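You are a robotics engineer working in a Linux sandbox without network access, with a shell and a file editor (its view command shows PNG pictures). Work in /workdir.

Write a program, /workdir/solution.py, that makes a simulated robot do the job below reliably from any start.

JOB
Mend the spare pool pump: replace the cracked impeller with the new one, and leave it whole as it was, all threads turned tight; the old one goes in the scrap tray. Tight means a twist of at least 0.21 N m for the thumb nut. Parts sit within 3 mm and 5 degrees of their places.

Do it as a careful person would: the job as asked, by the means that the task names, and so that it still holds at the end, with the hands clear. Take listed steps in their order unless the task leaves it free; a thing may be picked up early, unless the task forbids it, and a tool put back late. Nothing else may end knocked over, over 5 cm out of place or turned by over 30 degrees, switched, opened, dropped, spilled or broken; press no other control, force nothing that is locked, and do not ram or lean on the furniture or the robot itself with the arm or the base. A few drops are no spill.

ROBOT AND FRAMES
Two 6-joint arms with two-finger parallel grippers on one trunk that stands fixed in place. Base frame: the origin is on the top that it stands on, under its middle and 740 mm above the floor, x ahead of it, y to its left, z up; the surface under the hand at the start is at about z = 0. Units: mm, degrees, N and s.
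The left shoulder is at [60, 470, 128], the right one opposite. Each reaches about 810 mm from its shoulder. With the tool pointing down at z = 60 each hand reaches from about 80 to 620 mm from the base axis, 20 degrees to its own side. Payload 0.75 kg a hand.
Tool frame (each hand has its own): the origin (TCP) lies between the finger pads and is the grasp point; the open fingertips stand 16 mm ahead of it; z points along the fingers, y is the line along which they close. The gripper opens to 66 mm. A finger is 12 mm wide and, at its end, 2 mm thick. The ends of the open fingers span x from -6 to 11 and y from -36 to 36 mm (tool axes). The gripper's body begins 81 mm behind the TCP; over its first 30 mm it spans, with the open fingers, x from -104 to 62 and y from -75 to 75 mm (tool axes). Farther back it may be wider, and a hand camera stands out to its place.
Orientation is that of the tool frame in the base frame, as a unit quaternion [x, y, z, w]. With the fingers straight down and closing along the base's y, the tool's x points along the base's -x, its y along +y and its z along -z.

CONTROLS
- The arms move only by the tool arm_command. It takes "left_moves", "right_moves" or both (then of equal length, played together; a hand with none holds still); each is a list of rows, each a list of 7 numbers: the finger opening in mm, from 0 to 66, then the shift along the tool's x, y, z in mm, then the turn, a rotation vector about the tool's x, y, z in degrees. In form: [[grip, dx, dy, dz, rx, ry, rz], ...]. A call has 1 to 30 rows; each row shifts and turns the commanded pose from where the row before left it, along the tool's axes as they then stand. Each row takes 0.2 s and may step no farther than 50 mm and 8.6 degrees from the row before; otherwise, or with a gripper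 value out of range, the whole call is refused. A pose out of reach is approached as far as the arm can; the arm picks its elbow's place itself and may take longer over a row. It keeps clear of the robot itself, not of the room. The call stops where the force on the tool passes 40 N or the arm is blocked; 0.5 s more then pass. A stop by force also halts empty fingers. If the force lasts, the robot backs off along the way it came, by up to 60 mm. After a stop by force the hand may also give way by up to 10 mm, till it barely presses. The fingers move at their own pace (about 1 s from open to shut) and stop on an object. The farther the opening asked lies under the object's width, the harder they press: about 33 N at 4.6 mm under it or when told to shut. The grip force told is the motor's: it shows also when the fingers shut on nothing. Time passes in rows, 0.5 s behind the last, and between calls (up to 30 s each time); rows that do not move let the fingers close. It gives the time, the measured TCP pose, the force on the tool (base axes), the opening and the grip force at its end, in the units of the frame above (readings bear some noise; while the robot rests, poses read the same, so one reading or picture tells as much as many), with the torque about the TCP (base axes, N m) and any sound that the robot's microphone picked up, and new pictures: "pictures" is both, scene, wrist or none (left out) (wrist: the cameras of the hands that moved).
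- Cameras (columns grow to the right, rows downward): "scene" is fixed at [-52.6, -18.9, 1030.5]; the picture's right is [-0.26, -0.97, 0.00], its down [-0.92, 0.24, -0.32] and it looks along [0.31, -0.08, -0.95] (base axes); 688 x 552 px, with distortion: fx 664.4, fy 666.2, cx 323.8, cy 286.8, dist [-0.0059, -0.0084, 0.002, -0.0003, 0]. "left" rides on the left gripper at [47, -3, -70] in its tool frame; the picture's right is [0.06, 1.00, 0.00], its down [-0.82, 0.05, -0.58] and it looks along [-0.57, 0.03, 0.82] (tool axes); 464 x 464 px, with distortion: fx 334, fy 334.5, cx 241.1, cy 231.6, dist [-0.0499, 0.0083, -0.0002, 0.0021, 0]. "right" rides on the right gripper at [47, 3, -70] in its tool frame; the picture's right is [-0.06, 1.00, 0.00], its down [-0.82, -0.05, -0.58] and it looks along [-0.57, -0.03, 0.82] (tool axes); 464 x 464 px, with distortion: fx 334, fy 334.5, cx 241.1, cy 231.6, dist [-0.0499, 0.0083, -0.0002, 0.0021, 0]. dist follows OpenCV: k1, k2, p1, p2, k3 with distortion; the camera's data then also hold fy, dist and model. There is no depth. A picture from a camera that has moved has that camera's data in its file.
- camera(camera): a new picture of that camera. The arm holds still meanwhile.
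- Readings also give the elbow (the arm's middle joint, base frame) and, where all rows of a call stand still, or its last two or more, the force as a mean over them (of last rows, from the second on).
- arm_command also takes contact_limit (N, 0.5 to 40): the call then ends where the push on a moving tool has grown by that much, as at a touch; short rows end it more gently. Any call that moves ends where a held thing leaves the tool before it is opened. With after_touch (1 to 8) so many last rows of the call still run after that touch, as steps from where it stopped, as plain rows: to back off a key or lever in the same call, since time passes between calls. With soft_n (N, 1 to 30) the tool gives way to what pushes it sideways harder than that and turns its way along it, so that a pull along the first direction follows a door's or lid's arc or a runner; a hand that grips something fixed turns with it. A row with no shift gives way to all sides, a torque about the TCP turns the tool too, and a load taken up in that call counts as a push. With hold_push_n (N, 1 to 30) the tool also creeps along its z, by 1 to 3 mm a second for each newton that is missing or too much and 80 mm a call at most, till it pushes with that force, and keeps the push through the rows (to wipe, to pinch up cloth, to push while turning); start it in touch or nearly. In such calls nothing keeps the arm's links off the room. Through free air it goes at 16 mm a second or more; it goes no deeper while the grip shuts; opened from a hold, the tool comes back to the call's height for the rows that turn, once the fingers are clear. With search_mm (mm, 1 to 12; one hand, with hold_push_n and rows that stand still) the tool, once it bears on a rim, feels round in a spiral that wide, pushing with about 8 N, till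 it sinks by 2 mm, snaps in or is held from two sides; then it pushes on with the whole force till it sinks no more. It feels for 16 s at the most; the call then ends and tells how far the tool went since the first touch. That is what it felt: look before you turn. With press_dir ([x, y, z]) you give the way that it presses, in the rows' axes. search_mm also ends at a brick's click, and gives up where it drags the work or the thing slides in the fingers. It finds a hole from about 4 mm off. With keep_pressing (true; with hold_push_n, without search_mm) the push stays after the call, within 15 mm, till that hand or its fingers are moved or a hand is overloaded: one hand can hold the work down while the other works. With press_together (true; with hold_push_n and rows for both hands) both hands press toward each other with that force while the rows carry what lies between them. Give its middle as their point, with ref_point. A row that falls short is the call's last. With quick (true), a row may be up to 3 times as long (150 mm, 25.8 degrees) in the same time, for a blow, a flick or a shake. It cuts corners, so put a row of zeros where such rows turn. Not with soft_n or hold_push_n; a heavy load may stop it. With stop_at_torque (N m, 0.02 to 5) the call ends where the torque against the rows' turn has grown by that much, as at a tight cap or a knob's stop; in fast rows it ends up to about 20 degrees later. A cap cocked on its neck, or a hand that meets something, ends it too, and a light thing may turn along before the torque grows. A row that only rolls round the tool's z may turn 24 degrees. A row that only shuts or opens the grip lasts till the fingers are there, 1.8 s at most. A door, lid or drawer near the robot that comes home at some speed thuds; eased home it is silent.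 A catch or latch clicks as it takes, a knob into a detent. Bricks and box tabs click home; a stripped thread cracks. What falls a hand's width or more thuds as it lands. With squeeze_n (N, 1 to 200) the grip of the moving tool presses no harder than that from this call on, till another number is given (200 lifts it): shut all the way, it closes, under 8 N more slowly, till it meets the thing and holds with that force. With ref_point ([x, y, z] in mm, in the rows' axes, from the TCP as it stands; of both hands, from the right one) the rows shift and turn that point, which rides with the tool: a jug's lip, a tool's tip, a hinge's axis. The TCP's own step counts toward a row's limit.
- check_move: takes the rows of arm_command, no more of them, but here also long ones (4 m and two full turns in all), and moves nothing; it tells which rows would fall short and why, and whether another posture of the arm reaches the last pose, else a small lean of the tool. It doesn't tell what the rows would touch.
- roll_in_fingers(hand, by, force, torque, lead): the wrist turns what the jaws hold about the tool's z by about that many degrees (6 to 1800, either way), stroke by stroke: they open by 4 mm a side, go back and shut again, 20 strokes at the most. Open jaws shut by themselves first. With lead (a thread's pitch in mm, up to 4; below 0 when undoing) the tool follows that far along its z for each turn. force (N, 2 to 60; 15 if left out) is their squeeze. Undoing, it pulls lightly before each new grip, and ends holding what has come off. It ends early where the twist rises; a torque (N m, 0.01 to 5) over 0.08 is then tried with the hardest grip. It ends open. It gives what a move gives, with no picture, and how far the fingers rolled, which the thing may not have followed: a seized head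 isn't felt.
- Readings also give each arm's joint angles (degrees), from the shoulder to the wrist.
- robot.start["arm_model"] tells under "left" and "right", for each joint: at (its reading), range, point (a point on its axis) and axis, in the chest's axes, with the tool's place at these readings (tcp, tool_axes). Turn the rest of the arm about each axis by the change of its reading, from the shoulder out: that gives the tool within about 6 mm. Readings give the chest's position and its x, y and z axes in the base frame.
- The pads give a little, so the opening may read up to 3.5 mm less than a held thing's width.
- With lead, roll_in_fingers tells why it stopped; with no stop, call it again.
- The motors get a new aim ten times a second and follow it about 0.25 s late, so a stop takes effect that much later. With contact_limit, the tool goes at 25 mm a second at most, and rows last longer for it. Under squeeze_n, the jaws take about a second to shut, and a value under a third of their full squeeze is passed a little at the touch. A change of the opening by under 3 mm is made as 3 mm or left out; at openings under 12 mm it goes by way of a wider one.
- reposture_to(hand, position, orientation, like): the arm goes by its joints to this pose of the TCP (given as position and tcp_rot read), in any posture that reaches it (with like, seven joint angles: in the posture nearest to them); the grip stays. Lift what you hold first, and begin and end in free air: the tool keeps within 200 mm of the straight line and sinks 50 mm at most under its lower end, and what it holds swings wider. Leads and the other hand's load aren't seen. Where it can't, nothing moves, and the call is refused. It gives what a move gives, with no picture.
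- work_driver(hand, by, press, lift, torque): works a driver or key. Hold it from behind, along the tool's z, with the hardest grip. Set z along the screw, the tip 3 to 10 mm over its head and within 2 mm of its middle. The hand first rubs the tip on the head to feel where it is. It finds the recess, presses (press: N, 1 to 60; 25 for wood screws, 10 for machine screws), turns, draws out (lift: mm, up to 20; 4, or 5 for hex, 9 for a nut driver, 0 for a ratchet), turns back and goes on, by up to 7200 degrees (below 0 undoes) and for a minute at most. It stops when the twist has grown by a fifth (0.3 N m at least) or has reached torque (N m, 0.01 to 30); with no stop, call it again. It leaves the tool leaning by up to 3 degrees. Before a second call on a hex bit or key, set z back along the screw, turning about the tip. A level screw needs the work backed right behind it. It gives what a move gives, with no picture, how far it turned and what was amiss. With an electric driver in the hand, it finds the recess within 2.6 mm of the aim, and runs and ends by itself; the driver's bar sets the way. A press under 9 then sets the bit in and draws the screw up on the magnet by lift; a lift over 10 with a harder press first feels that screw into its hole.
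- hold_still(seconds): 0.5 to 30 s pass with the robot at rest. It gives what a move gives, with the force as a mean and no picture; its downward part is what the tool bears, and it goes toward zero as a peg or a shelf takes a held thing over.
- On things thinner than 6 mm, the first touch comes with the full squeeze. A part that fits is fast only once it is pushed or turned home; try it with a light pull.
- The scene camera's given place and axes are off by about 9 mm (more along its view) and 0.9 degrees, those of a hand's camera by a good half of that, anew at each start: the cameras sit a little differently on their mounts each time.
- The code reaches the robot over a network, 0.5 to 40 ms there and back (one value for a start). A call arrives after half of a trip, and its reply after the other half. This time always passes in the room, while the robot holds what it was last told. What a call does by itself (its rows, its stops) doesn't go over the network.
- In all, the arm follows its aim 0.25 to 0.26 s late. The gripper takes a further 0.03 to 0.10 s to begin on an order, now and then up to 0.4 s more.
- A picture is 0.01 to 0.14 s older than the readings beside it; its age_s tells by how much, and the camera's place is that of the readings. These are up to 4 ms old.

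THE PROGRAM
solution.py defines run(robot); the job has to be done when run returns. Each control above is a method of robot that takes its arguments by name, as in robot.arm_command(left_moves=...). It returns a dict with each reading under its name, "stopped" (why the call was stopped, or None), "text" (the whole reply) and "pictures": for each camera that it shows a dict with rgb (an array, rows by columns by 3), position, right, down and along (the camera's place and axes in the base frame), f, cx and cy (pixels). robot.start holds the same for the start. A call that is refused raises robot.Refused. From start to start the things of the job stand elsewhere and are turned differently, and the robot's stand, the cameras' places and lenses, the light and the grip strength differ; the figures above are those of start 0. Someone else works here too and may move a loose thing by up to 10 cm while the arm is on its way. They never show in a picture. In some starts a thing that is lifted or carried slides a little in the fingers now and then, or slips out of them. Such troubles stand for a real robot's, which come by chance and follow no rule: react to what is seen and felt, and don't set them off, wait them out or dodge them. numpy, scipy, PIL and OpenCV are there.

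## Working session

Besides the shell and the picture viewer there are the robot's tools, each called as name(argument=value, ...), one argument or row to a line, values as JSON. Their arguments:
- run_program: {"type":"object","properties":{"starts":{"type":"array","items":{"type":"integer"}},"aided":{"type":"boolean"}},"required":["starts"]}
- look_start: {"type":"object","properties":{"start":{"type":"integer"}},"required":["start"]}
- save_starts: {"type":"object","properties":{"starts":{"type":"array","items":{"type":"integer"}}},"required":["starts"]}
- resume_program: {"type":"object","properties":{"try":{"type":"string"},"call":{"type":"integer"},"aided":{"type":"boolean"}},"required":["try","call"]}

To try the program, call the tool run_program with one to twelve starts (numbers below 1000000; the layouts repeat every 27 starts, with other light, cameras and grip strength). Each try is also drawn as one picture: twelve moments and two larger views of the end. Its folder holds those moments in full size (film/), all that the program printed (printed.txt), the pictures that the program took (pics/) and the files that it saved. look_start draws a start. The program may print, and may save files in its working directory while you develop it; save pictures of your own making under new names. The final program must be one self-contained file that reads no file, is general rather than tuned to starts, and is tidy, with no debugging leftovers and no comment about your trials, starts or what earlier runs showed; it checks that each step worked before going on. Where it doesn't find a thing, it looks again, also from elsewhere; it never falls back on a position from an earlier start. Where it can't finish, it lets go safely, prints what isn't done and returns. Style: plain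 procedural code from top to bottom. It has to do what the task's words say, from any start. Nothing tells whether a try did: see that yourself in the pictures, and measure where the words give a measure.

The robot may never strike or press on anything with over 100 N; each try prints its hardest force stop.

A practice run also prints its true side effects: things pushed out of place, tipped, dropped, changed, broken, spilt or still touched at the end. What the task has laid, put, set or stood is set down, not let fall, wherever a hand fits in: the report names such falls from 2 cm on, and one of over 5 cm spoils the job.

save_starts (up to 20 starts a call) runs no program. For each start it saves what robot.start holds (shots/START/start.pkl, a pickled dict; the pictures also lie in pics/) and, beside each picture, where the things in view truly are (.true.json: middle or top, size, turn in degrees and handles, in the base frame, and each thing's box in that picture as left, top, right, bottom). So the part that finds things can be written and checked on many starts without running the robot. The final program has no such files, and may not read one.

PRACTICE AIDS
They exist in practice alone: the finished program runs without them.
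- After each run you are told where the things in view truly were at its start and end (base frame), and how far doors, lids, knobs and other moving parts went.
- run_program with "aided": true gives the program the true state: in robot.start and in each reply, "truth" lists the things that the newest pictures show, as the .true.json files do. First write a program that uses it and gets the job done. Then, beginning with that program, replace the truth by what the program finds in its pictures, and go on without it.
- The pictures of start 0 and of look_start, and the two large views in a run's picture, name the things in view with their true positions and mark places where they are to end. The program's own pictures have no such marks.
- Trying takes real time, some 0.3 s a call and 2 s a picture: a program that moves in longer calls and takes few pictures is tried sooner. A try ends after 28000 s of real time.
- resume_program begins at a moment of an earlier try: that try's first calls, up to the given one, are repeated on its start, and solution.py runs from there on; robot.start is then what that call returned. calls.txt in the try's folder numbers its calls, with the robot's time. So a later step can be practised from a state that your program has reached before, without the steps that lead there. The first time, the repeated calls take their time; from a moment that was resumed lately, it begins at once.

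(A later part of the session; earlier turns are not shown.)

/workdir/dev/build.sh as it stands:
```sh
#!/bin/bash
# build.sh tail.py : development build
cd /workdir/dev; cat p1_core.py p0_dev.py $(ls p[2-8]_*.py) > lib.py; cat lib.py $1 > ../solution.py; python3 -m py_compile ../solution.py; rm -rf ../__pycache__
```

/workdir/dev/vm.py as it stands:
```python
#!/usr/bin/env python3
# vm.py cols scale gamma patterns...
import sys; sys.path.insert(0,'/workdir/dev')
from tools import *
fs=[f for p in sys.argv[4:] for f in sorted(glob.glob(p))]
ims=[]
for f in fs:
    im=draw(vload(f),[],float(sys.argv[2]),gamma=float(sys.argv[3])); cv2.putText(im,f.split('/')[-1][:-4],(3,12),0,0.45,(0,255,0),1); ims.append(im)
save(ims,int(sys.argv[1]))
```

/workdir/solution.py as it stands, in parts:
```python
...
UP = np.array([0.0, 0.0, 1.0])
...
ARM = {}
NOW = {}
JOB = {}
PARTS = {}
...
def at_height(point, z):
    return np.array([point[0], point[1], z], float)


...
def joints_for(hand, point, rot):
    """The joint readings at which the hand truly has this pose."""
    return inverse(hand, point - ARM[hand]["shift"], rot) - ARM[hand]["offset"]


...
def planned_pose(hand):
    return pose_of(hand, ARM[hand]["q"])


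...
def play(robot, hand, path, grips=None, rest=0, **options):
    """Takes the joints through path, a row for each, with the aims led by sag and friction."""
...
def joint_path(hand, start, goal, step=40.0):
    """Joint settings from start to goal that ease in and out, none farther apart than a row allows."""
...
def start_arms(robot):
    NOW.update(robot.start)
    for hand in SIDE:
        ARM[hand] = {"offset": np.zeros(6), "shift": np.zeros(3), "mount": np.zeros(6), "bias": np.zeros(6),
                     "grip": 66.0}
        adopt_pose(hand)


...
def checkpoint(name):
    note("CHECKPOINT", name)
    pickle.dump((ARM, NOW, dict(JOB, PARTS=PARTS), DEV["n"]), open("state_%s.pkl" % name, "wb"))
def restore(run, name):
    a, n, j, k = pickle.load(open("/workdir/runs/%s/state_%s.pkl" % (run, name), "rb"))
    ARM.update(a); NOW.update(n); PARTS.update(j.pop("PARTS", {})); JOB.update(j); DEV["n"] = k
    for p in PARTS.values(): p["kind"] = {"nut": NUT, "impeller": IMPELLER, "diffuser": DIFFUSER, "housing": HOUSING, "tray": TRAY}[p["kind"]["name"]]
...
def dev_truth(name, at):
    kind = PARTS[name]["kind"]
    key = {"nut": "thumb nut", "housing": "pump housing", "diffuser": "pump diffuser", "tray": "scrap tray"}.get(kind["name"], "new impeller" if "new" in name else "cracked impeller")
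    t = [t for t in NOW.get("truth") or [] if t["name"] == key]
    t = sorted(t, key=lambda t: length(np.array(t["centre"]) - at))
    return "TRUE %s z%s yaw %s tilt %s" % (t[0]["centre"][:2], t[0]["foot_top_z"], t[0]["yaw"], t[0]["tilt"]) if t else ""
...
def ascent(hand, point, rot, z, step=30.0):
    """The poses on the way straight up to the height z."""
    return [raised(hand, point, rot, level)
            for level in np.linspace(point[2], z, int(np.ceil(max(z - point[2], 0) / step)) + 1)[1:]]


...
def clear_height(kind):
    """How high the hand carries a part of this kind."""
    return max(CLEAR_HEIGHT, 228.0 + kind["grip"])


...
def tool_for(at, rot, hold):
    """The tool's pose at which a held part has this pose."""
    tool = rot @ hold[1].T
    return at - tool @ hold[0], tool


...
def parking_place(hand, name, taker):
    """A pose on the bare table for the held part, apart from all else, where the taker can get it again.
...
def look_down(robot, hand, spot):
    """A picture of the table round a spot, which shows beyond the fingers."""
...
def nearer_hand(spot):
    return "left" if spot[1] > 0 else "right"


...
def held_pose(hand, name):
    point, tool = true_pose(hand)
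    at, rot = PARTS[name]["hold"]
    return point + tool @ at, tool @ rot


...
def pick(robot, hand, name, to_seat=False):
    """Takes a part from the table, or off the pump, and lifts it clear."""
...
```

View /workdir/runs/028_start3/film.png

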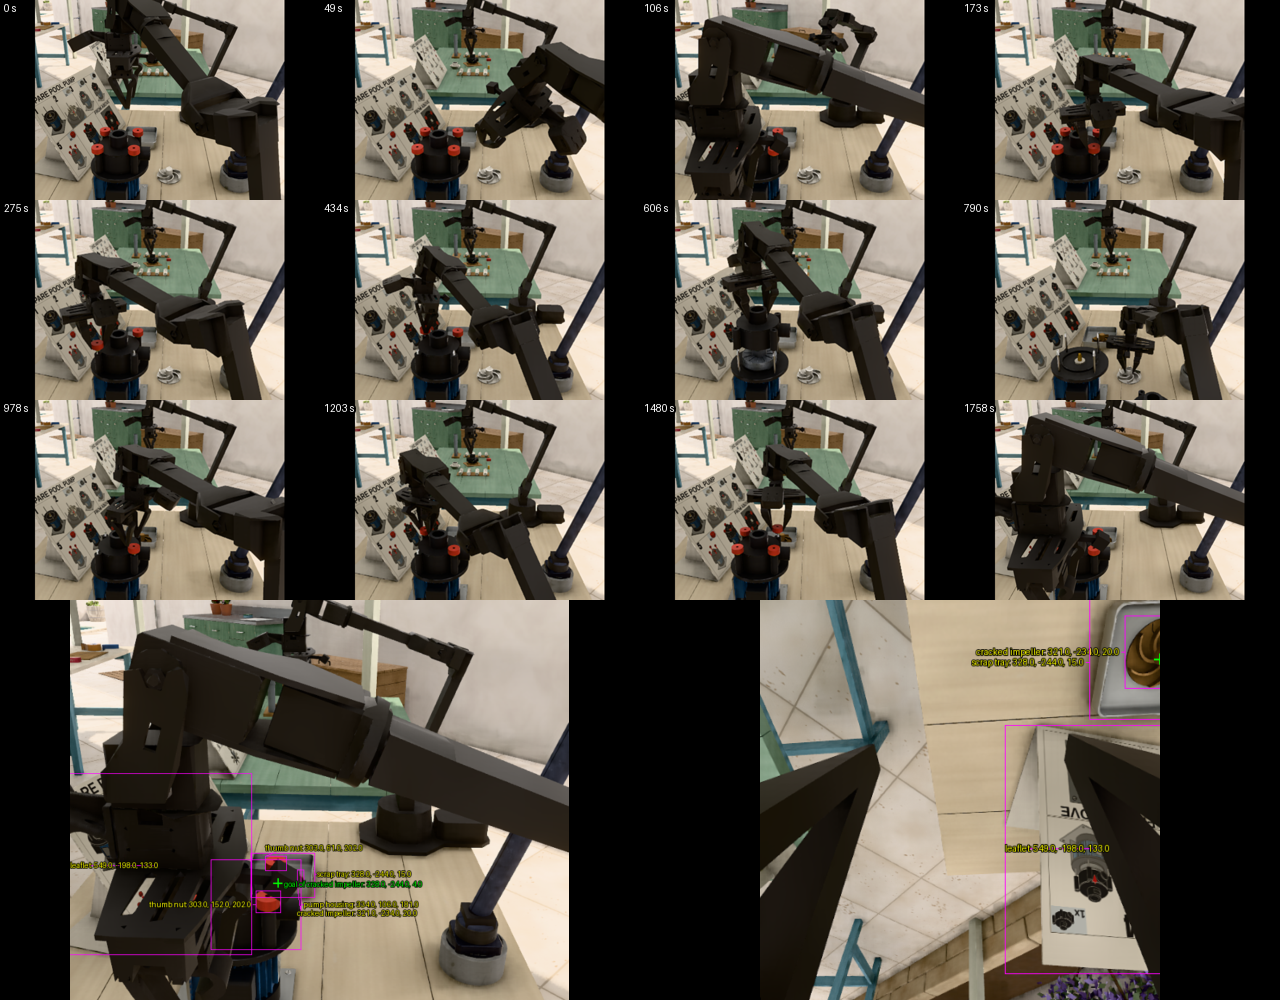

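```bash
cd /workdir/runs; grep -E "sight (second|third) nut" 028_start3/notes.txt | tail -4 | cut -c1-200; echo; awk -F'[][ ]' '$2>=365 && $2<=385' 028_start3/notes.txt | cut -c1-150; echo;  awk -F'[][ ]' '$2>=845 && $2<=937' 028_start3/notes.txt | grep -vE "  lower" | cut -c1-190 | head -70; echo; grep -E "housing" 028_start10/notes.txt | cut -c1-200
```

```text
[719 1289s] sight third nut score 0.85 q 0.94 [392.71  63.41 192.26] -72.06 [0. 0.] moved [ 0.26 -0.58 -6.04] TRUE [394.0, 61.0] z[192.0, 211.0] yaw 21.0 tilt 0
[721 1294s] sight second nut score 0.88 q 0.88 [411.1  290.25   0.04] -8.72 [ 0. -0.] moved [-0.02  0.21  0.03] TRUE [413.0, 287.0] z[0.0, 19.0] yaw -145.0 tilt 0
[767 1357s] sight second nut score 0.87 q 0.87 [392.16 154.69 197.57] -155.08 [0. 0.] moved [ 0.31  0.11 -0.23] TRUE [394.0, 152.0] z[197.0, 216.0] yaw 67.0 tilt 0
[828 1445s] sight second nut score 0.87 q 0.94 [392.22 154.69 192.55] -155.08 [ 0. -0.] moved [ 0.25 -0.33 -5.15] TRUE [394.0, 152.0] z[192.0, 211.0] yaw -8.0 tilt 0

[365 737s] hold old impeller q 0.87 [ 3.87 -0.68  6.96] d [ 0.45 -0.87 -0.05] [ 0.45  0.19 -0.21] at [119.15 -82.96  11.13] -7.69 TRUE [119.0, -84.0] 
[367 743s] hold old impeller q 0.85 [ 3.5  -0.52  6.74] d [-0.39  0.2  -0.21] [-0.08 -0.05 -0.12] at [ 333.34 -242.06   42.6 ] -33.52 TRUE [332.0, -24
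[368 744s] settle 0 [ 2.38 -3.68 -1.14] [-0.16  0.05 -0.75] [ 0.3   0.06 -0.3  -0.04  0.22 -0.15]
[369 745s] settle 1 [-2.04  1.29 -0.34] [-0.17  0.32  0.34] [ 0.17  0.01 -0.27 -0.08  0.09 -0.12]
[370 746s]   lower [ 329.6  -231.6    68.82] [-0.52  2.81  0.78] [1.7, 1.8, 3.9]
[371 747s]   lower [ 329.23 -232.11   65.71] [-0.9   2.31  1.05] [1.3, 1.9, 3.4]
[372 748s]   lower [ 329.56 -231.61   62.19] [-0.57  2.8   0.91] [0.9, 1.1, 2.9]
[373 749s]   lower [ 330.09 -231.32   58.88] [-0.04  3.09  0.97] [0.4, 0.7, 3.0]
[374 750s]   lower [ 329.31 -231.93   55.67] [-0.82  2.49  1.13] [1.8, 1.0, 2.8]
[375 751s]   lower [ 329.04 -232.04   51.85] [-1.09  2.38  0.69] [-0.8, 0.1, 2.6]
[376 752s]   lower [ 329.99 -231.45   48.95] [-0.14  2.96  1.17] [1.1, 0.4, 2.7]
[377 752s]   lower [ 330.09 -231.15   45.93] [-0.04  3.26  1.52] [1.2, 0.9, 2.8]
[378 754s]   lower [ 329.74 -231.67   42.32] [-0.39  2.74  1.29] [0.7, 0.2, 3.1]
[379 754s]   lower [ 329.97 -231.38   38.91] [-0.16  3.03  1.25] [0.9, 0.5, 2.9]
[380 755s]   lower [ 330.29 -231.19   35.99] [0.16 3.23 1.71] [1.1, 0.7, 6.3]
[381 756s]   lower [ 330.39 -231.09   35.9 ] [0.27 3.32 4.99] [0.4, 1.3, 14.8]
[385 761s] sight old impeller score 0.71 q 0.88 [ 322.6  -231.62    4.95] -23.88 [0.06 0.05] moved [-6.17  3.3  -0.27] TRUE [321.0, -234.0] z[4.0, 35.

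[846 1470s] probe fourth nut 0 foot 201.68 [ 0.01 -0.18  6.15] TRUE [303.0, 60.0] z[202.0, 221.0] yaw 42.0 tilt 1
[848 1472s] settle 0 [-1.64 -1.13 -0.35] [-0.09  0.06 -0.12] [-0.08  0.01 -0.35 -0.02  0.06 -0.08]
[849 1473s] settle 1 [ 0.54 -0.52 -0.45] [-0.09  0.06 -0.12] [-0.06 -0.05 -0.3  -0.06  0.08 -0.01]
[850 1474s] settle 2 [ 0.44  0.07 -0.02] [ 0.23  0.07 -0.03] [-0.05 -0.15 -0.14 -0.03 -0.07  0.02]
[853 1477s] probe fourth nut 1 foot 202.61 [-0.28 -0.18  6.28] TRUE [304.0, 61.0] z[202.0, 222.0] yaw 42.0 tilt 1
[855 1479s] settle 0 [ 0.25 -0.86 -1.15] [-0.17 -0.19 -0.05] [-0.09 -0.12 -0.34  0.02  0.27  0.02]
[856 1480s] settle 1 [-0.75  1.04  0.18] [ 0.15 -0.02  0.04] [-0.11 -0.05 -0.46  0.06  0.25 -0.01]
[857 1481s] settle 2 [-0.36  0.84  2.35] [-0.09  0.06  0.21] [-0.09  0.02 -0.39  0.02  0.14 -0.08]
[858 1482s] settle 3 [ 0.74  0.15 -1.04] [-0.09 -0.1  -0.05] [-0.06  0.06 -0.53  0.03  0.3  -0.03]
[859 1483s] settle 4 [0.34 0.24 1.08] [ 0.15 -0.02  0.05] [-0.06 -0.   -0.35  0.07  0.13 -0.04]
[862 1486s] probe fourth nut 2 foot 202.61 [ 0.41 -1.08  5.19] TRUE [304.0, 61.0] z[202.0, 222.0] yaw 42.0 tilt 1
[864 1488s] settle 0 [ 0.25 -0.46 -0.05] [-0.09  0.06 -0.13] [-0.03 -0.07 -0.26  0.    0.13  0.07]
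[865 1488s] settle 1 [ 0.15  0.14 -0.32] [ 0.15 -0.02  0.36] [-0.05 -0.1  -0.23  0.04  0.09 -0.08]
[868 1491s] probe fourth nut 3 foot 201.81 [-0.29 -0.39  5.79] TRUE [303.0, 62.0] z[201.0, 221.0] yaw 42.0 tilt 0
[870 1493s] hold fourth nut q 0.94 [-0.09 -0.13  5.98] d [-0.28 -0.21 -0.4 ] [ 0.11 -0.08  0.  ] at [300.71  65.05 207.23] 154.81 TRUE [302.0, 62.0] z[207.0, 226.0] yaw 42.0 tilt 0
[871 1494s] settle 0 [0.22 0.92 1.35] [-0.01 -0.06  0.2 ] [-0.01  0.01 -0.22  0.08 -0.   -0.17]
[872 1495s] settle 1 [ 0.53 -1.08  0.13] [-0.25 -0.14 -0.29] [-0.01 -0.01 -0.18  0.07  0.09 -0.06]
[873 1496s] settle 2 [-0.27 -0.18 -1.94] [ 0.23  0.19 -0.29] [-0.02 -0.09 -0.21  0.06  0.08  0.05]
[874 1497s] settle 3 [ 0.13 -0.18  0.55] [-0.09 -0.14  0.2 ] [-0.02 -0.07 -0.2   0.09  0.12 -0.04]
[877 1500s] probe fourth nut 4 foot 201.69 [ 0.01 -0.28  4.8 ] TRUE [302.0, 60.0] z[201.0, 220.0] yaw 42.0 tilt 1
[879 1502s] settle 0 [-0.67  0.87 -0.07] [-0.17  0.1   0.03] [ 0.02  0.19 -0.63 -0.03  0.36 -0.04]
[880 1503s] settle 1 [-0.18  0.26 -0.07] [-0.17  0.1  -0.13] [ 0.05  0.26 -0.75 -0.11  0.44  0.03]
[883 1506s] probe fourth nut 5 foot 202.00 [0.41 0.01 5.73] TRUE [303.0, 60.0] z[201.0, 221.0] yaw 42.0 tilt 0
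[885 1508s] settle 0 [-0.97 -0.55  0.88] [ 0.23 -0.14  0.05] [-0.12  0.16 -0.46  0.06  0.17 -0.14]
[886 1508s] settle 1 [ 0.01 -0.64  1.34] [-0.09  0.19  0.05] [-0.1   0.07 -0.21 -0.02  0.   -0.15]
[887 1509s] settle 2 [ 0.31 -0.34  1.35] [-0.01  0.11 -0.11] [-0.07 -0.02  0.03 -0.06 -0.17 -0.08]
[888 1510s] settle 3 [ 0.81 -0.13 -1.34] [ 0.07  0.03 -0.12] [-0.05 -0.08  0.03 -0.06 -0.13 -0.  ]
[889 1511s] settle 4 [ 0.21  0.37 -2.82] [ 0.31  0.11 -0.13] [-0.04 -0.13 -0.11 -0.04 -0.08  0.06]
[891 1513s] probe fourth nut 6 foot 202.21 [-0.09  0.11  5.75] TRUE [304.0, 60.0] z[202.0, 221.0] yaw 42.0 tilt 0
[893 1515s] settle 0 [0.09 0.54 0.52] [-0.33 -0.05  0.03] [ 0.03  0.13 -0.45 -0.13  0.22  0.09]
[894 1516s] settle 1 [1.08 1.44 0.37] [ 0.08 -0.29  0.2 ] [ 0.06  0.22 -0.57 -0.01  0.29  0.06]
[895 1517s] settle 2 [-0.3   0.13  0.28] [ 0.24 -0.13 -0.12] [ 0.01  0.19 -0.5   0.09  0.19  0.07]
[898 1520s] probe fourth nut 7 foot 203.59 [ 0.31 -0.79  6.98] TRUE [305.0, 60.0] z[203.0, 222.0] yaw 42.0 tilt 0
[900 1522s] hold fourth nut q 0.96 [ 0.26 -0.1   6.14] d [0.29 0.04 0.15] [-0.04 -0.19 -0.  ] at [303.13  61.96 204.57] 154.48 TRUE [304.0, 59.0] z[204.0, 223.0] yaw 42.0 tilt 1
[901 1523s] settle 0 [-0.56 -1.84 -1.01] [ 0.18  0.15 -0.13] [-0.1  -0.16 -0.08  0.06 -0.04  0.05]
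[902 1524s] settle 1 [-0.47 -0.44 -0.31] [ 0.18  0.15 -0.13] [-0.12 -0.25  0.05  0.06 -0.17  0.08]
[903 1524s] settle 2 [-0.47 -0.34 -0.42] [ 0.02 -0.01 -0.13] [-0.15 -0.25  0.02  0.08 -0.15  0.11]
[904 1525s] settle 3 [ 1.11  0.37 -0.24] [-0.14  0.15  0.35] [-0.06 -0.26  0.01 -0.01 -0.11  0.04]
[905 1526s] settle 4 [0.92 0.27 0.09] [ 0.03 -0.17  0.2 ] [-0.05 -0.25  0.03  0.06 -0.09 -0.01]
[908 1529s] probe fourth nut 8 foot 203.50 [ 0.01 -0.18  7.06] TRUE [306.0, 62.0] z[203.0, 222.0] yaw 42.0 tilt 1
[910 1531s] settle 0 [ 0.43  0.   -1.23] [-0.14 -0.02  0.18] [ 0.   -0.18 -0.25  0.02  0.21 -0.09]
[911 1532s] settle 1 [-0.87  1.3  -0.12] [0.1  0.23 0.02] [ 0.02 -0.09 -0.4  -0.04  0.18 -0.09]
[912 1533s] settle 2 [-0.58  1.4  -0.01] [0.18 0.15 0.03] [ 0.04 -0.02 -0.51 -0.06  0.13 -0.09]
[913 1534s] settle 3 [ 0.54 -0.61  1.66] [-0.38 -0.43  0.03] [ 0.02  0.06 -0.52  0.03  0.27 -0.12]
[914 1535s] settle 4 [-0.96 -0.81  1.16] [-0.14  0.15 -0.29] [-0.01  0.04 -0.38 -0.05  0.18 -0.04]
[918 1539s] probe fourth nut 9 foot 201.69 [ 0.31 -0.88  7.13] TRUE [303.0, 61.0] z[201.0, 221.0] yaw 42.0 tilt 1
[920 1541s] settle 0 [ 0.14 -1.81 -3.12] [ 0.02 -0.02 -0.06] [-0.09 -0.17 -0.47 -0.03  0.48 -0.07]
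[921 1542s] settle 1 [-0.27  1.19 -0.39] [ 0.35 -0.17  0.03] [-0.12 -0.12 -0.58  0.09  0.45 -0.09]
[922 1543s] settle 2 [0.32 0.49 1.37] [-0.06  0.06  0.19] [-0.08 -0.11 -0.5   0.05  0.36 -0.14]
[923 1544s] settle 3 [0.61 0.79 0.97] [-0.06  0.06  0.19] [-0.02 -0.09 -0.47  0.02  0.31 -0.16]
[924 1545s] settle 4 [ 0.42  0.49 -1.51] [0.26 0.23 0.02] [ 0.02 -0.17 -0.46 -0.01  0.25 -0.13]
[926 1546s] probe fourth nut 10 foot 203.54 [ 0.31 -0.09  5.76] TRUE [303.0, 63.0] z[203.0, 222.0] yaw 43.0 tilt 1
[928 1548s] settle 0 [0.73 1.06 3.54] [-0.54 -0.27  0.03] [ 0.13  0.2  -0.57 -0.04  0.41 -0.04]
[929 1549s] settle 1 [0.14 0.45 1.99] [ 0.1  -0.1   0.04] [ 0.13  0.19 -0.4   0.01  0.23 -0.05]
[930 1550s] settle 2 [ 0.04 -0.55 -1.19] [0.34 0.15 0.03] [ 0.11  0.04 -0.23  0.03  0.08 -0.07]
[931 1551s] settle 3 [ 0.14 -1.14 -1.32] [ 0.1   0.22 -0.05] [ 0.11 -0.12 -0.08 -0.03  0.01 -0.05]
[932 1552s] settle 4 [-0.05 -0.85 -1.31] [ 0.18  0.15 -0.3 ] [ 0.09 -0.25  0.02 -0.04 -0.06  0.03]
[935 1555s] probe fourth nut 11 foot 202.21 [0.21 0.02 7.17] TRUE [301.0, 61.0] z[201.0, 221.0] yaw 43.0 tilt 1
[937 1557s] hold fourth nut q 0.94 [-0.02 -0.22  7.08] d [-0.07 -0.13  0.95] [0.07 0.77 0.  ] at [299.25  66.59 209.89] 154.48 TRUE [301.0, 64.0] z[209.0, 229.0] yaw 44.0 tilt 2

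[273 607s] PICK left housing 0.00
[275 612s] sight housing score 0.57 q 0.77 [340.32 103.27 137.92] -0.20 [ 0.38 -0.17] moved [-0.52  0.17 -0.08] TRUE [334.0, 106.0] z[138.0, 224.0] yaw -90.0 tilt 0
[279 619s] around housing q 0.83 [-0.07  0.07 -0.06] [-0.06 -0.09 -0.  ]
[282 622s] closed housing 47.00 [-1.2   0.2   0.23] 33.10
[284 627s] hold housing q 0.82 [ 2.88 -0.19  7.69] d [-0.87  0.18  0.68] [-0.3  -0.21 -0.  ] at [340.97 103.33 209.05] -0.47 TRUE [334.0, 107.0] z[208.0, 296.0] yaw -90.0 tilt 1
[284 627s] parking housing 0.97 [410. 300.   0.]
[286 632s] hold housing q 0.91 [3.42 0.2  7.45] d [ 0.38  0.17 -0.23] [ 0.17 -0.13  0.  ] at [409.38 300.38  40.34] 26.26 TRUE [404.0, 297.0] z[40.0, 127.0] yaw -63.0 tilt 0
[304 648s] sight housing score 0.61 q 0.88 [407.5  301.12  -0.03] 26.32 [ 0.34 -0.21] moved [-0.97 -0.27 -0.19] TRUE [403.0, 298.0] z[0.0, 86.0] yaw -63.0 tilt 0
[470 872s] PICK left housing 0.00
[472 877s] sight housing score 0.62 q 0.84 [407.54 301.11  -0.27] 26.26 [ 0.37 -0.16] moved [ 0.05 -0.01 -0.23] TRUE [403.0, 298.0] z[0.0, 86.0] yaw -63.0 tilt 0
[476 881s] around housing q 0.82 [0.02 0.   0.28] [ 0.02 -0.08 -0.  ]
[480 886s] closed housing 47.00 [ 0.1  -0.42  0.71] 32.60
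[482 888s] hold housing q 0.89 [2.93 0.26 7.79] d [-0.83  0.04  0.79] [ 0.18 -0.21  0.  ] at [406.45 302.62   6.79] 26.29 TRUE [402.0, 299.0] z[6.0, 93.0] yaw -64.0 tilt 0
[484 892s] hold housing q 0.73 [2.78 0.35 8.7 ] d [-0.4  -0.32  0.9 ] [ 0.34 -0.21  0.  ] at [340.37 101.39 215.17] -0.35 TRUE [334.0, 106.0] z[214.0, 302.0] yaw -95.0 tilt 1
[490 898s] probe housing 0 foot 203.45 [-0.64 -0.19  4.99] TRUE [333.0, 108.0] z[203.0, 290.0] yaw -95.0 tilt 1
[498 905s] probe housing 1 foot 203.27 [ 0.24 -1.1   7.21] TRUE [335.0, 106.0] z[202.0, 290.0] yaw -94.0 tilt 1
[507 914s] probe housing 2 foot 203.30 [-0.47 -0.5   6.8 ] TRUE [334.0, 108.0] z[203.0, 290.0] yaw -97.0 tilt 0
[515 921s] probe housing 3 foot 203.39 [0.06 0.6  4.82] TRUE [331.0, 110.0] z[203.0, 290.0] yaw -96.0 tilt 1
[517 923s] hold housing q 0.75 [ 2.71 -0.29  8.33] d [ 1.24  0.06 -0.36] [-0.58  1.1  -0.  ] at [338.14 106.54 206.65] -0.28 TRUE [332.0, 110.0] z[205.0, 294.0] yaw -96.0 tilt 1
[523 928s] probe housing 4 foot 204.88 [-0.84  0.89  5.84] TRUE [333.0, 109.0] z[202.0, 293.0] yaw -95.0 tilt 1
[529 934s] probe housing 5 foot 203.64 [ 0.57 -0.7   4.5 ] TRUE [335.0, 106.0] z[203.0, 290.0] yaw -97.0 tilt 0
[538 942s] probe housing 6 foot 203.95 [-0.76 -0.1   6.85] TRUE [334.0, 107.0] z[203.0, 291.0] yaw -96.0 tilt 1
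[539 943s] TROUBLE put_in housing the housing doesn't go in
[539 943s] parking housing 0.97 [410. 300.   0.]
[541 947s] hold housing q 0.68 [2.67 0.17 8.44] d [1.23 0.27 0.08] [ 0.16  1.05 -0.  ] at [410.35 300.65  39.95] 26.22 TRUE [405.0, 298.0] z[40.0, 127.0] yaw -70.0 tilt 0
[558 964s] sight housing score 0.60 q 0.87 [409.97 301.06  -0.05] 19.72 [ 0.41 -0.1 ] moved [ 0.6   0.83 -2.23] TRUE [405.0, 299.0] z[0.0, 86.0] yaw -70.0 tilt 0
[558 964s] PICK left housing 0.08
[560 967s] sight housing score 0.66 q 0.86 [409.99 300.92  -0.33] 19.71 [ 0.43 -0.07] moved [ 0.03 -0.13 -0.29] TRUE [405.0, 299.0] z[0.0, 86.0] yaw -70.0 tilt 0
[564 972s] around housing q 0.84 [ 0.03 -0.01  0.2 ] [-0.01 -0.12 -0.  ]
[566 974s] closed housing 45.80 [-0.2   0.01 -0.  ] 32.80
[568 976s] hold housing q 0.83 [3.41 0.09 6.65] d [ 0.22  0.1  -0.35] [-0.01  0.26  0.  ] at [408.11 301.69   7.98] 20.01 TRUE [403.0, 299.0] z[7.0, 95.0] yaw -70.0 tilt 0
[570 981s] hold housing q 0.84 [ 3.3  -0.08  6.54] d [-0.4  -0.05 -0.11] [-0.1  -0.25  0.  ] at [338.82 100.96 210.99] -0.29 TRUE [332.0, 104.0] z[210.0, 297.0] yaw -91.0 tilt 0
[596 1005s] probe housing 0 foot 138.18 [0.15 0.16 4.34] TRUE [335.0, 106.0] z[138.0, 225.0] yaw -90.0 tilt 0
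[600 1010s] sight housing score 0.53 q 0.72 [340.13 103.56 138.03] -0.71 [ 0.37 -0.08] moved [-0.19 -0.08 -0.61] TRUE [334.0, 107.0] z[138.0, 224.0] yaw -90.0 tilt 0
[600 1010s] FITTED housing True [-0.12  0.23  0.18] -0.51 [ 0.37 -0.08]
```

```bash
cd /workdir/dev; ls ../runs/027_start23/views | sed -n '60,100p' | tr '\n' ' '; python3 vm.py 4 0.8 0.6 '/workdir/runs/027_start23/views/03[0-2]*_down.pkl'
```

```text
0328_down.pkl 0330_down.pkl 0332_down.pkl 0336_down.pkl 0338_down.pkl 0340_down.pkl 0342_down.pkl 0344_down.pkl 0346_down.pkl 0348_down.pkl 0350_down.pkl 0352_down.pkl 0354_down.pkl 0358_down.pkl 0360_down.pkl 0362_down.pkl 0364_down.pkl 0366_down.pkl 0370_down.pkl 0372_down.pkl 0374_down.pkl 0376_down.pkl 0378_down.pkl 0380_down.pkl 0382_down.pkl 0384_down.pkl 0386_down.pkl 0388_down.pkl 0392_down.pkl 0394_down.pkl 0396_down.pkl 0398_down.pkl 0400_down.pkl 0404_down.pkl 0406_down.pkl 0408_down.pkl 0410_down.pkl 0412_down.pkl 0414_down.pkl 0416_down.pkl 0418_down.pkl 
```

View /workdir/pics/m.png

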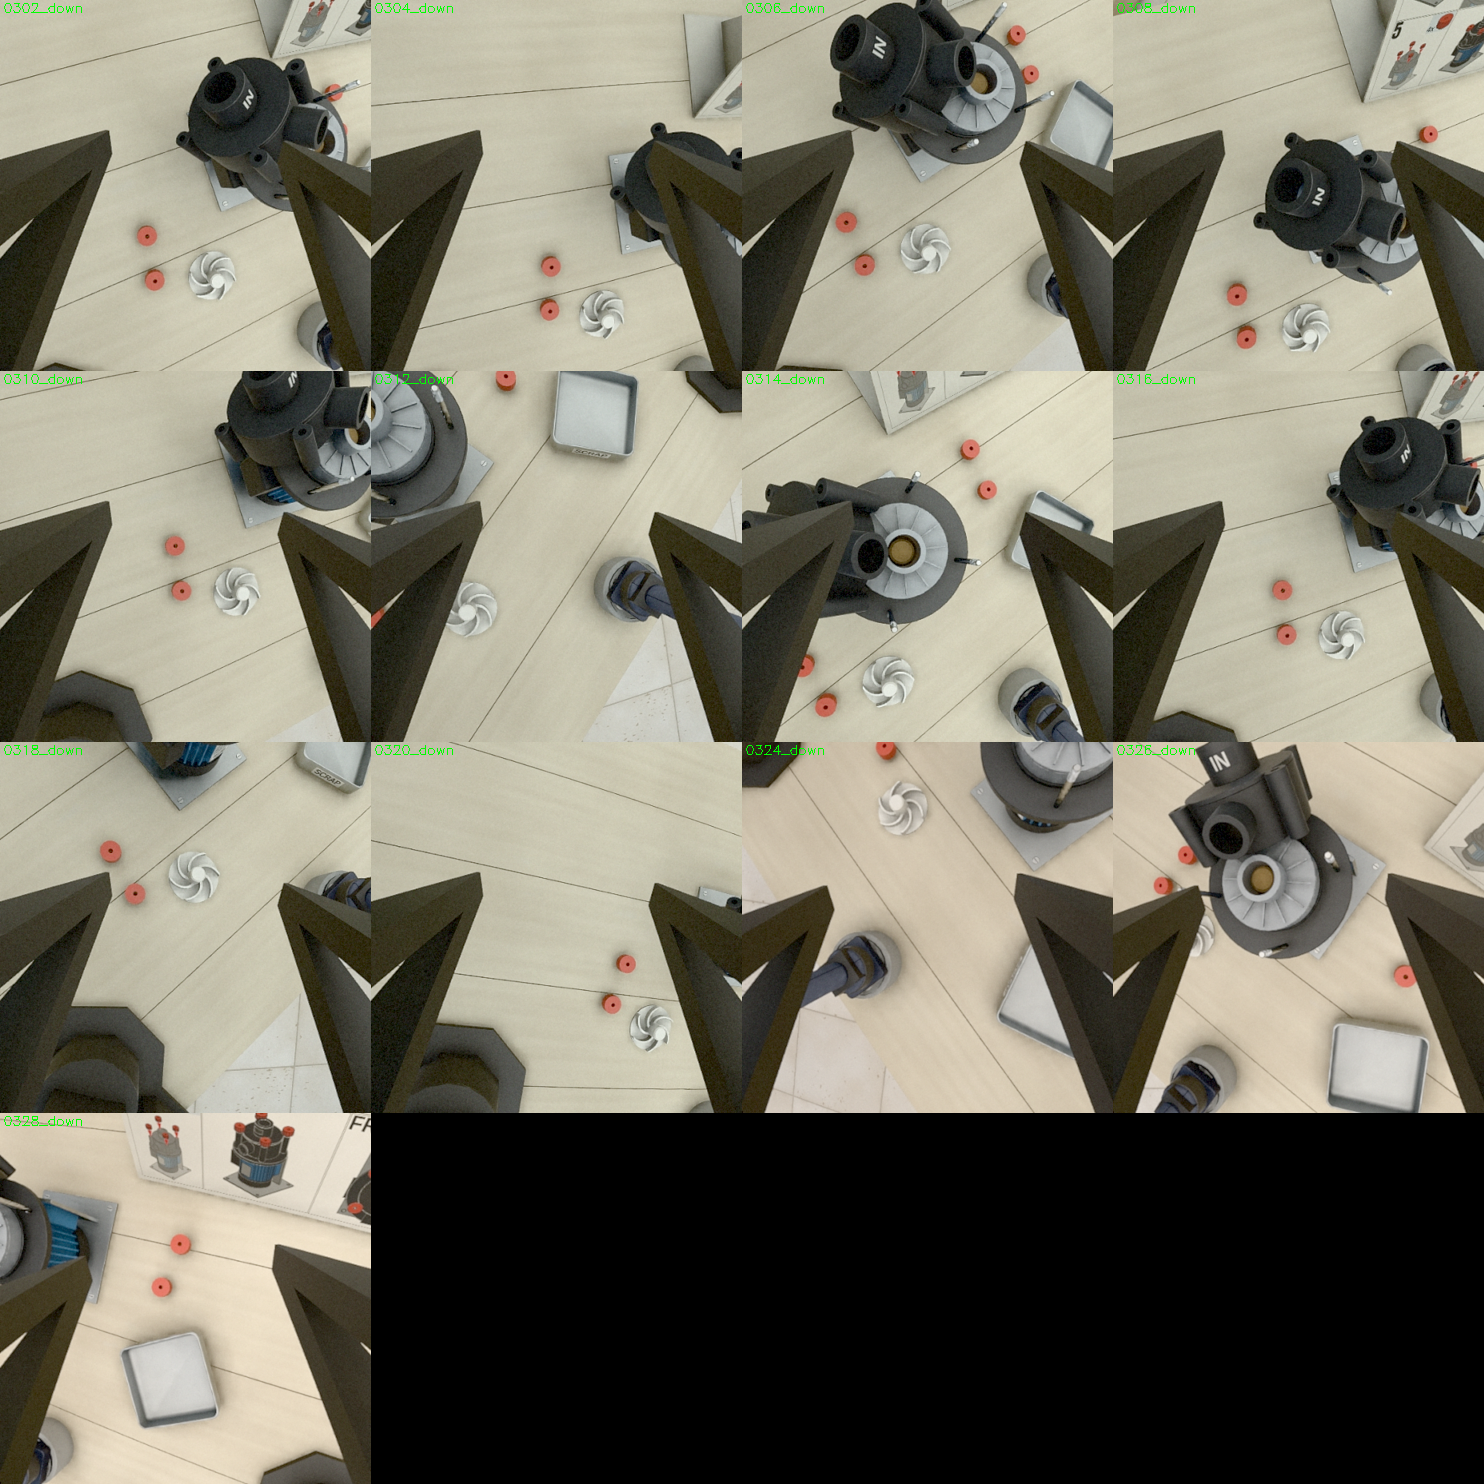

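```bash
cd /workdir/dev; grep CHECKPOINT ../runs/027_start23/notes.txt | sed -n 8,11p; grep CHECKPOINT ../runs/028_start14/notes.txt | sed -n 9,20p;  grep CHECKPOINT ../runs/027_start15/notes.txt | sed -n 9,20p
cat > t16.py <<'E'
STRICT = False
def run(robot):
    start_arms(robot)
    folder, state, name, row = DROP
    restore(folder, state); NOW.update(robot.start)
    hand = nearer_hand(JOB["pump"]); part = PARTS[name]; kind = part["kind"]
    pick(robot, hand, name)
    at, rot = parking_place(hand, name, hand)
    point, rot = tool_for(at + 40 * UP, rot, part["hold"]); clear = clear_height(kind)
    up, down = ascent(hand, *planned_pose(hand), clear), ascent(hand, point, rot, clear)[::-1] + [(point, rot)]
    up, down = [joints_for(hand, *pose) for pose in up], [joints_for(hand, *pose) for pose in down]
    across = joint_path(hand, (up or [ARM[hand]["q"]])[-1], down[0])
    path = (up + across + down[1:])[:len(up) + row + 1]
    play(robot, hand, path, [0] * (len(path) - 2) + [66, 66])
    del ARM[hand]["held"]
    part["at"], part["where"] = at_height(held_pose(hand, name)[0], 0), "lost"
    checkpoint("dropped")
    for shift in ([0, 0], [70, 70], [-70, -70], [70, -70], [-70, 70]):
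        look_down(robot, hand, part["at"][:2] + shift)
    print(len(across), "hand at", part["at"], "pump", JOB["pump"], dev_truth(name, part["at"]))
E
cat > drop.sh <<'E'
#!/bin/bash
cd /workdir/dev; (cat t16.py; echo "DROP = ('$1','$2','$3',$4)") > /tmp/t16x.py; ./build.sh /tmp/t16x.py
E
chmod +x drop.sh; cp ../solution.py /workdir/dev/bak/solution_028.py; ./drop.sh 028_start14 s8 housing 1
```

```text
[224 495s] CHECKPOINT s7
[285 676s] CHECKPOINT s8
[298 703s] CHECKPOINT trouble298
[332 763s] CHECKPOINT trouble332
[239 498s] CHECKPOINT s8
[267 537s] CHECKPOINT s9
[277 552s] CHECKPOINT trouble277
[313 593s] CHECKPOINT s10
[345 636s] CHECKPOINT s11
[382 702s] CHECKPOINT s12
[414 747s] CHECKPOINT s13
[447 786s] CHECKPOINT s14
[490 834s] CHECKPOINT s15
[578 970s] CHECKPOINT s16
[663 1101s] CHECKPOINT s17
[752 1235s] CHECKPOINT s18
[285 678s] CHECKPOINT s8
[316 719s] CHECKPOINT s9
[344 754s] CHECKPOINT s10
[371 788s] CHECKPOINT s11
[406 842s] CHECKPOINT s12
[408 849s] CHECKPOINT trouble408
[451 909s] CHECKPOINT s13
[522 984s] CHECKPOINT s14
[565 1030s] CHECKPOINT s15
[714 1291s] CHECKPOINT s16
[843 1464s] CHECKPOINT s17
[990 1712s] CHECKPOINT s18
```

resume_program(
  try="028_start14",
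  call=239,
  aided=true,
)

```text
start 14: the program ran to its end; ended at 534 s after 21 calls; force stops 0; side effects: none; picture: runs/029_start14/film.png
truly, at the start (base frame, mm): new impeller middle [134.0, -35.0, 16.0], turned 39.0 degrees; pump diffuser middle [277.0, 106.0, 161.0], turned -90.0 degrees; pump housing middle [264.0, 106.0, 181.0], turned -90.0 degrees; thumb nut middle [232.0, 152.0, 202.0], turned -90.0 degrees; thumb nut middle [323.0, 152.0, 202.0], turned -90.0 degrees; thumb nut middle [232.0, 61.0, 202.0], turned -90.0 degrees; thumb nut middle [323.0, 61.0, 202.0], turned -90.0 degrees; cracked impeller middle [277.0, 106.0, 158.0], turned -90.0 degrees; spare scrap top [257.0, -244.0, 4.0], turned -90.0 degrees; scrap tray middle [257.0, -244.0, 15.0], turned -90.0 degrees; leaflet middle [474.0, -154.0, 133.0], turned -102.0 degrees
truly, at the end (base frame, mm): new impeller middle [134.0, -35.0, 16.0], turned 39.0 degrees; pump diffuser middle [277.0, 106.0, 161.0], turned -90.0 degrees; pump housing middle [263.0, 106.0, 181.0], turned -90.0 degrees; thumb nut middle [431.0, 218.0, 10.0], turned -62.0 degrees; thumb nut middle [392.0, 277.0, 10.0], turned -137.0 degrees; thumb nut middle [252.0, 296.0, 10.0], turned -84.0 degrees; thumb nut middle [319.0, 300.0, 10.0], turned -111.0 degrees; cracked impeller middle [277.0, 106.0, 158.0], turned -90.0 degrees; spare scrap top [257.0, -244.0, 4.0], turned -90.0 degrees; scrap tray middle [257.0, -244.0, 15.0], turned -90.0 degrees; leaflet middle [474.0, -154.0, 133.0], turned -102.0 degrees
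7 hand at [227.91 127.23   0.  ] pump [278.28 108.95   0.  ] TRUE [263.0, 106.0] z[138.0, 224.0] yaw -90.0 tilt 0
```

```bash
cd /workdir/dev; (cat t16.py; cat <<'E'
K = len([d for d in os.listdir('/workdir/runs') if d.endswith('start14') and os.path.exists('/workdir/runs/%s/film.png' % d)]) - 2
DROP = ('028_start14', 's8', 'housing', [2, 3, 4, 5, 6, 7][K])
print(DROP)
E
) > /tmp/t16x.py; ./build.sh /tmp/t16x.py; ls ../runs | grep start14
```

```text
028_start14
029_start14
```

resume_program(
  try="028_start14",
  call=239,
  aided=true,
)

```text
start 14: the program ran to its end; ended at 536 s after 23 calls; force stops 0; side effects: none; picture: runs/030_start14/film.png
truly, at the start (base frame, mm): new impeller middle [134.0, -35.0, 16.0], turned 39.0 degrees; pump diffuser middle [277.0, 106.0, 161.0], turned -90.0 degrees; pump housing middle [264.0, 106.0, 181.0], turned -90.0 degrees; thumb nut middle [232.0, 152.0, 202.0], turned -90.0 degrees; thumb nut middle [323.0, 152.0, 202.0], turned -90.0 degrees; thumb nut middle [232.0, 61.0, 202.0], turned -90.0 degrees; thumb nut middle [323.0, 61.0, 202.0], turned -90.0 degrees; cracked impeller middle [277.0, 106.0, 158.0], turned -90.0 degrees; spare scrap top [257.0, -244.0, 4.0], turned -90.0 degrees; scrap tray middle [257.0, -244.0, 15.0], turned -90.0 degrees; leaflet middle [474.0, -154.0, 133.0], turned -102.0 degrees
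truly, at the end (base frame, mm): new impeller middle [134.0, -35.0, 16.0], turned 39.0 degrees; pump diffuser middle [277.0, 107.0, 161.0], turned -89.0 degrees; pump housing middle [224.0, 118.0, 194.0], turned -92.0 degrees; thumb nut middle [431.0, 218.0, 10.0], turned -62.0 degrees; thumb nut middle [392.0, 277.0, 10.0], turned -137.0 degrees; thumb nut middle [252.0, 296.0, 10.0], turned -84.0 degrees; thumb nut middle [319.0, 300.0, 10.0], turned -111.0 degrees; spare scrap top [257.0, -244.0, 4.0], turned -90.0 degrees; scrap tray middle [257.0, -244.0, 15.0], turned -90.0 degrees; leaflet middle [474.0, -154.0, 133.0], turned -102.0 degrees
('028_start14', 's8', 'housing', 2)
7 hand at [197.72 146.64   0.  ] pump [278.28 108.95   0.  ] TRUE [224.0, 118.0] z[125.0, 262.0] yaw -92.0 tilt 25
```

resume_program(
  try="028_start14",
  call=239,
  aided=true,
)

```text
start 14: the program ran to its end; ended at 535 s after 22 calls; force stops 0; side effects: none; picture: runs/031_start14/film.png
truly, at the start (base frame, mm): new impeller middle [134.0, -35.0, 16.0], turned 39.0 degrees; pump diffuser middle [277.0, 106.0, 161.0], turned -90.0 degrees; pump housing middle [264.0, 106.0, 181.0], turned -90.0 degrees; thumb nut middle [232.0, 152.0, 202.0], turned -90.0 degrees; thumb nut middle [323.0, 152.0, 202.0], turned -90.0 degrees; thumb nut middle [232.0, 61.0, 202.0], turned -90.0 degrees; thumb nut middle [323.0, 61.0, 202.0], turned -90.0 degrees; cracked impeller middle [277.0, 106.0, 158.0], turned -90.0 degrees; spare scrap top [257.0, -244.0, 4.0], turned -90.0 degrees; scrap tray middle [257.0, -244.0, 15.0], turned -90.0 degrees; leaflet middle [474.0, -154.0, 133.0], turned -102.0 degrees
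truly, at the end (base frame, mm): new impeller middle [134.0, -35.0, 16.0], turned 39.0 degrees; pump diffuser middle [277.0, 106.0, 161.0], turned -102.0 degrees; pump housing middle [209.0, 178.0, 153.0], turned -126.0 degrees; thumb nut middle [431.0, 218.0, 10.0], turned -62.0 degrees; thumb nut middle [392.0, 277.0, 10.0], turned -137.0 degrees; thumb nut middle [252.0, 296.0, 10.0], turned -84.0 degrees; thumb nut middle [319.0, 300.0, 10.0], turned -111.0 degrees; cracked impeller middle [277.0, 106.0, 158.0], turned -90.0 degrees; spare scrap top [257.0, -244.0, 4.0], turned -90.0 degrees; scrap tray middle [257.0, -244.0, 15.0], turned -90.0 degrees; leaflet middle [474.0, -154.0, 133.0], turned -102.0 degrees
('028_start14', 's8', 'housing', 3)
7 hand at [168.82 166.1    0.  ] pump [278.28 108.95   0.  ] TRUE [209.0, 178.0] z[58.0, 247.0] yaw -126.0 tilt 58
```

resume_program(
  try="028_start14",
  call=239,
  aided=true,
)

```text
start 14: the program ran to its end; ended at 536 s after 23 calls; force stops 0; side effects: none; picture: runs/032_start14/film.png
truly, at the start (base frame, mm): new impeller middle [134.0, -35.0, 16.0], turned 39.0 degrees; pump diffuser middle [277.0, 106.0, 161.0], turned -90.0 degrees; pump housing middle [264.0, 106.0, 181.0], turned -90.0 degrees; thumb nut middle [232.0, 152.0, 202.0], turned -90.0 degrees; thumb nut middle [323.0, 152.0, 202.0], turned -90.0 degrees; thumb nut middle [232.0, 61.0, 202.0], turned -90.0 degrees; thumb nut middle [323.0, 61.0, 202.0], turned -90.0 degrees; cracked impeller middle [277.0, 106.0, 158.0], turned -90.0 degrees; spare scrap top [257.0, -244.0, 4.0], turned -90.0 degrees; scrap tray middle [257.0, -244.0, 15.0], turned -90.0 degrees; leaflet middle [474.0, -154.0,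 133.0], turned -102.0 degrees
truly, at the end (base frame, mm): new impeller middle [134.0, -35.0, 16.0], turned 39.0 degrees; pump diffuser middle [277.0, 106.0, 161.0], turned -90.0 degrees; pump housing middle [79.0, 185.0, 43.0], turned -152.0 degrees; thumb nut middle [431.0, 218.0, 10.0], turned -62.0 degrees; thumb nut middle [392.0, 277.0, 10.0], turned -137.0 degrees; thumb nut middle [252.0, 296.0, 10.0], turned -84.0 degrees; thumb nut middle [319.0, 300.0, 10.0], turned -111.0 degrees; cracked impeller middle [277.0, 106.0, 158.0], turned -90.0 degrees; spare scrap top [257.0, -244.0, 4.0], turned -90.0 degrees; scrap tray middle [257.0, -244.0, 15.0], turned -90.0 degrees; leaflet middle [474.0, -154.0, 133.0], turned -102.0 degrees
('028_start14', 's8', 'housing', 4)
7 hand at [143.33 191.15   0.  ] pump [278.28 108.95   0.  ] TRUE [79.0, 185.0] z[0.0, 86.0] yaw -152.0 tilt 180
```

resume_program(
  try="028_start14",
  call=239,
  aided=true,
)

```text
start 14: the program ran to its end; ended at 535 s after 21 calls; force stops 0; side effects: none; picture: runs/033_start14/film.png
truly, at the start (base frame, mm): new impeller middle [134.0, -35.0, 16.0], turned 39.0 degrees; pump diffuser middle [277.0, 106.0, 161.0], turned -90.0 degrees; pump housing middle [264.0, 106.0, 181.0], turned -90.0 degrees; thumb nut middle [232.0, 152.0, 202.0], turned -90.0 degrees; thumb nut middle [323.0, 152.0, 202.0], turned -90.0 degrees; thumb nut middle [232.0, 61.0, 202.0], turned -90.0 degrees; thumb nut middle [323.0, 61.0, 202.0], turned -90.0 degrees; cracked impeller middle [277.0, 106.0, 158.0], turned -90.0 degrees; spare scrap top [257.0, -244.0, 4.0], turned -90.0 degrees; scrap tray middle [257.0, -244.0, 15.0], turned -90.0 degrees; leaflet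 middle [474.0, -154.0, 133.0], turned -102.0 degrees
truly, at the end (base frame, mm): new impeller middle [134.0, -35.0, 16.0], turned 39.0 degrees; pump diffuser middle [277.0, 106.0, 161.0], turned -90.0 degrees; pump housing middle [173.0, 317.0, 57.0], turned 141.0 degrees; thumb nut middle [431.0, 218.0, 10.0], turned -62.0 degrees; thumb nut middle [392.0, 277.0, 10.0], turned -137.0 degrees; thumb nut middle [252.0, 296.0, 10.0], turned -84.0 degrees; thumb nut middle [319.0, 300.0, 10.0], turned -111.0 degrees; cracked impeller middle [277.0, 106.0, 158.0], turned -90.0 degrees; spare scrap top [257.0, -244.0, 4.0], turned -90.0 degrees; scrap tray middle [257.0, -244.0, 15.0], turned -90.0 degrees; leaflet middle [474.0, -154.0, 133.0], turned -102.0 degrees
('028_start14', 's8', 'housing', 5)
7 hand at [122.84 212.03   0.  ] pump [278.28 108.95   0.  ] TRUE [173.0, 317.0] z[-22.0, 137.0] yaw 141.0 tilt 134
```

resume_program(
  try="028_start14",
  call=239,
  aided=true,
)

```text
start 14: the program ran to its end; ended at 535 s after 21 calls; force stops 0; side effects: none; picture: runs/034_start14/film.png
truly, at the start (base frame, mm): new impeller middle [134.0, -35.0, 16.0], turned 39.0 degrees; pump diffuser middle [277.0, 106.0, 161.0], turned -90.0 degrees; pump housing middle [264.0, 106.0, 181.0], turned -90.0 degrees; thumb nut middle [232.0, 152.0, 202.0], turned -90.0 degrees; thumb nut middle [323.0, 152.0, 202.0], turned -90.0 degrees; thumb nut middle [232.0, 61.0, 202.0], turned -90.0 degrees; thumb nut middle [323.0, 61.0, 202.0], turned -90.0 degrees; cracked impeller middle [277.0, 106.0, 158.0], turned -90.0 degrees; spare scrap top [257.0, -244.0, 4.0], turned -90.0 degrees; scrap tray middle [257.0, -244.0, 15.0], turned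 -90.0 degrees; leaflet middle [474.0, -154.0, 133.0], turned -102.0 degrees
truly, at the end (base frame, mm): new impeller middle [134.0, -35.0, 16.0], turned 39.0 degrees; pump diffuser middle [277.0, 106.0, 161.0], turned -90.0 degrees; pump housing middle [86.0, 236.0, 43.0], turned -119.0 degrees; thumb nut middle [431.0, 218.0, 10.0], turned -62.0 degrees; thumb nut middle [392.0, 277.0, 10.0], turned -137.0 degrees; thumb nut middle [252.0, 296.0, 10.0], turned -84.0 degrees; thumb nut middle [319.0, 300.0, 10.0], turned -111.0 degrees; cracked impeller middle [277.0, 106.0, 158.0], turned -90.0 degrees; spare scrap top [257.0, -244.0, 4.0], turned -90.0 degrees; scrap tray middle [257.0, -244.0, 15.0], turned -90.0 degrees; leaflet middle [474.0, -154.0, 133.0], turned -102.0 degrees
('028_start14', 's8', 'housing', 6)
7 hand at [110.66 228.71   0.  ] pump [278.28 108.95   0.  ] TRUE [86.0, 236.0] z[0.0, 86.0] yaw -119.0 tilt 0
```

```bash
cd /workdir/dev; sed -i 's/    for shift in (\[0, 0\], \[70, 70\].*/    for shift in ([0, 0], [70, 70], [-70, -70], [70, -70], [-70, 70]):/' t16.py; (cat t16.py; cat <<'E'
K = len([d for d in os.listdir('/workdir/runs') if os.path.exists('/workdir/runs/%s/film.png' % d) and int(d[:3]) >= 35])
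DROP = [('028_start14', 's9', 'diffuser', 2), ('028_start14', 's9', 'diffuser', 3), ('028_start14', 's9', 'diffuser', 4), ('027_start15', 's8', 'housing', 2), ('027_start15', 's8', 'housing', 3), ('027_start15', 's9', 'diffuser', 2), ('027_start15', 's9', 'diffuser', 3)][K]
print(DROP)
E
) > /tmp/t16x.py; ./build.sh /tmp/t16x.py
```

```text
(no output)
```

resume_program(
  try="028_start14",
  call=267,
  aided=true,
)

```text
start 14: the program ran to its end; ended at 568 s after 21 calls; force stops 0; side effects: none; picture: runs/035_start14/film.png
truly, at the start (base frame, mm): new impeller middle [134.0, -35.0, 16.0], turned 39.0 degrees; pump diffuser middle [277.0, 106.0, 161.0], turned -90.0 degrees; pump housing middle [264.0, 106.0, 181.0], turned -90.0 degrees; thumb nut middle [232.0, 152.0, 202.0], turned -90.0 degrees; thumb nut middle [323.0, 152.0, 202.0], turned -90.0 degrees; thumb nut middle [232.0, 61.0, 202.0], turned -90.0 degrees; thumb nut middle [323.0, 61.0, 202.0], turned -90.0 degrees; cracked impeller middle [277.0, 106.0, 158.0], turned -90.0 degrees; spare scrap top [257.0, -244.0, 4.0], turned -90.0 degrees; scrap tray middle [257.0, -244.0, 15.0], turned -90.0 degrees; leaflet middle [474.0, -154.0, 133.0], turned -102.0 degrees
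truly, at the end (base frame, mm): new impeller middle [134.0, -35.0, 16.0], turned 39.0 degrees; pump diffuser middle [285.0, 121.0, 171.0], turned -107.0 degrees; pump housing middle [96.0, 233.0, 43.0], turned -109.0 degrees; thumb nut middle [431.0, 218.0, 10.0], turned -62.0 degrees; thumb nut middle [392.0, 277.0, 10.0], turned -137.0 degrees; thumb nut middle [252.0, 296.0, 10.0], turned -84.0 degrees; thumb nut middle [319.0, 300.0, 10.0], turned -111.0 degrees; cracked impeller middle [277.0, 106.0, 158.0], turned -90.0 degrees; spare scrap top [257.0, -244.0, 4.0], turned -90.0 degrees; scrap tray middle [257.0, -244.0, 15.0], turned -90.0 degrees; leaflet middle [474.0, -154.0, 133.0], turned -102.0 degrees
('028_start14', 's9', 'diffuser', 2)
9 hand at [352.06 152.24   0.  ] pump [278.28 108.95   0.  ] TRUE [285.0, 121.0] z[136.0, 207.0] yaw -107.0 tilt 14
```

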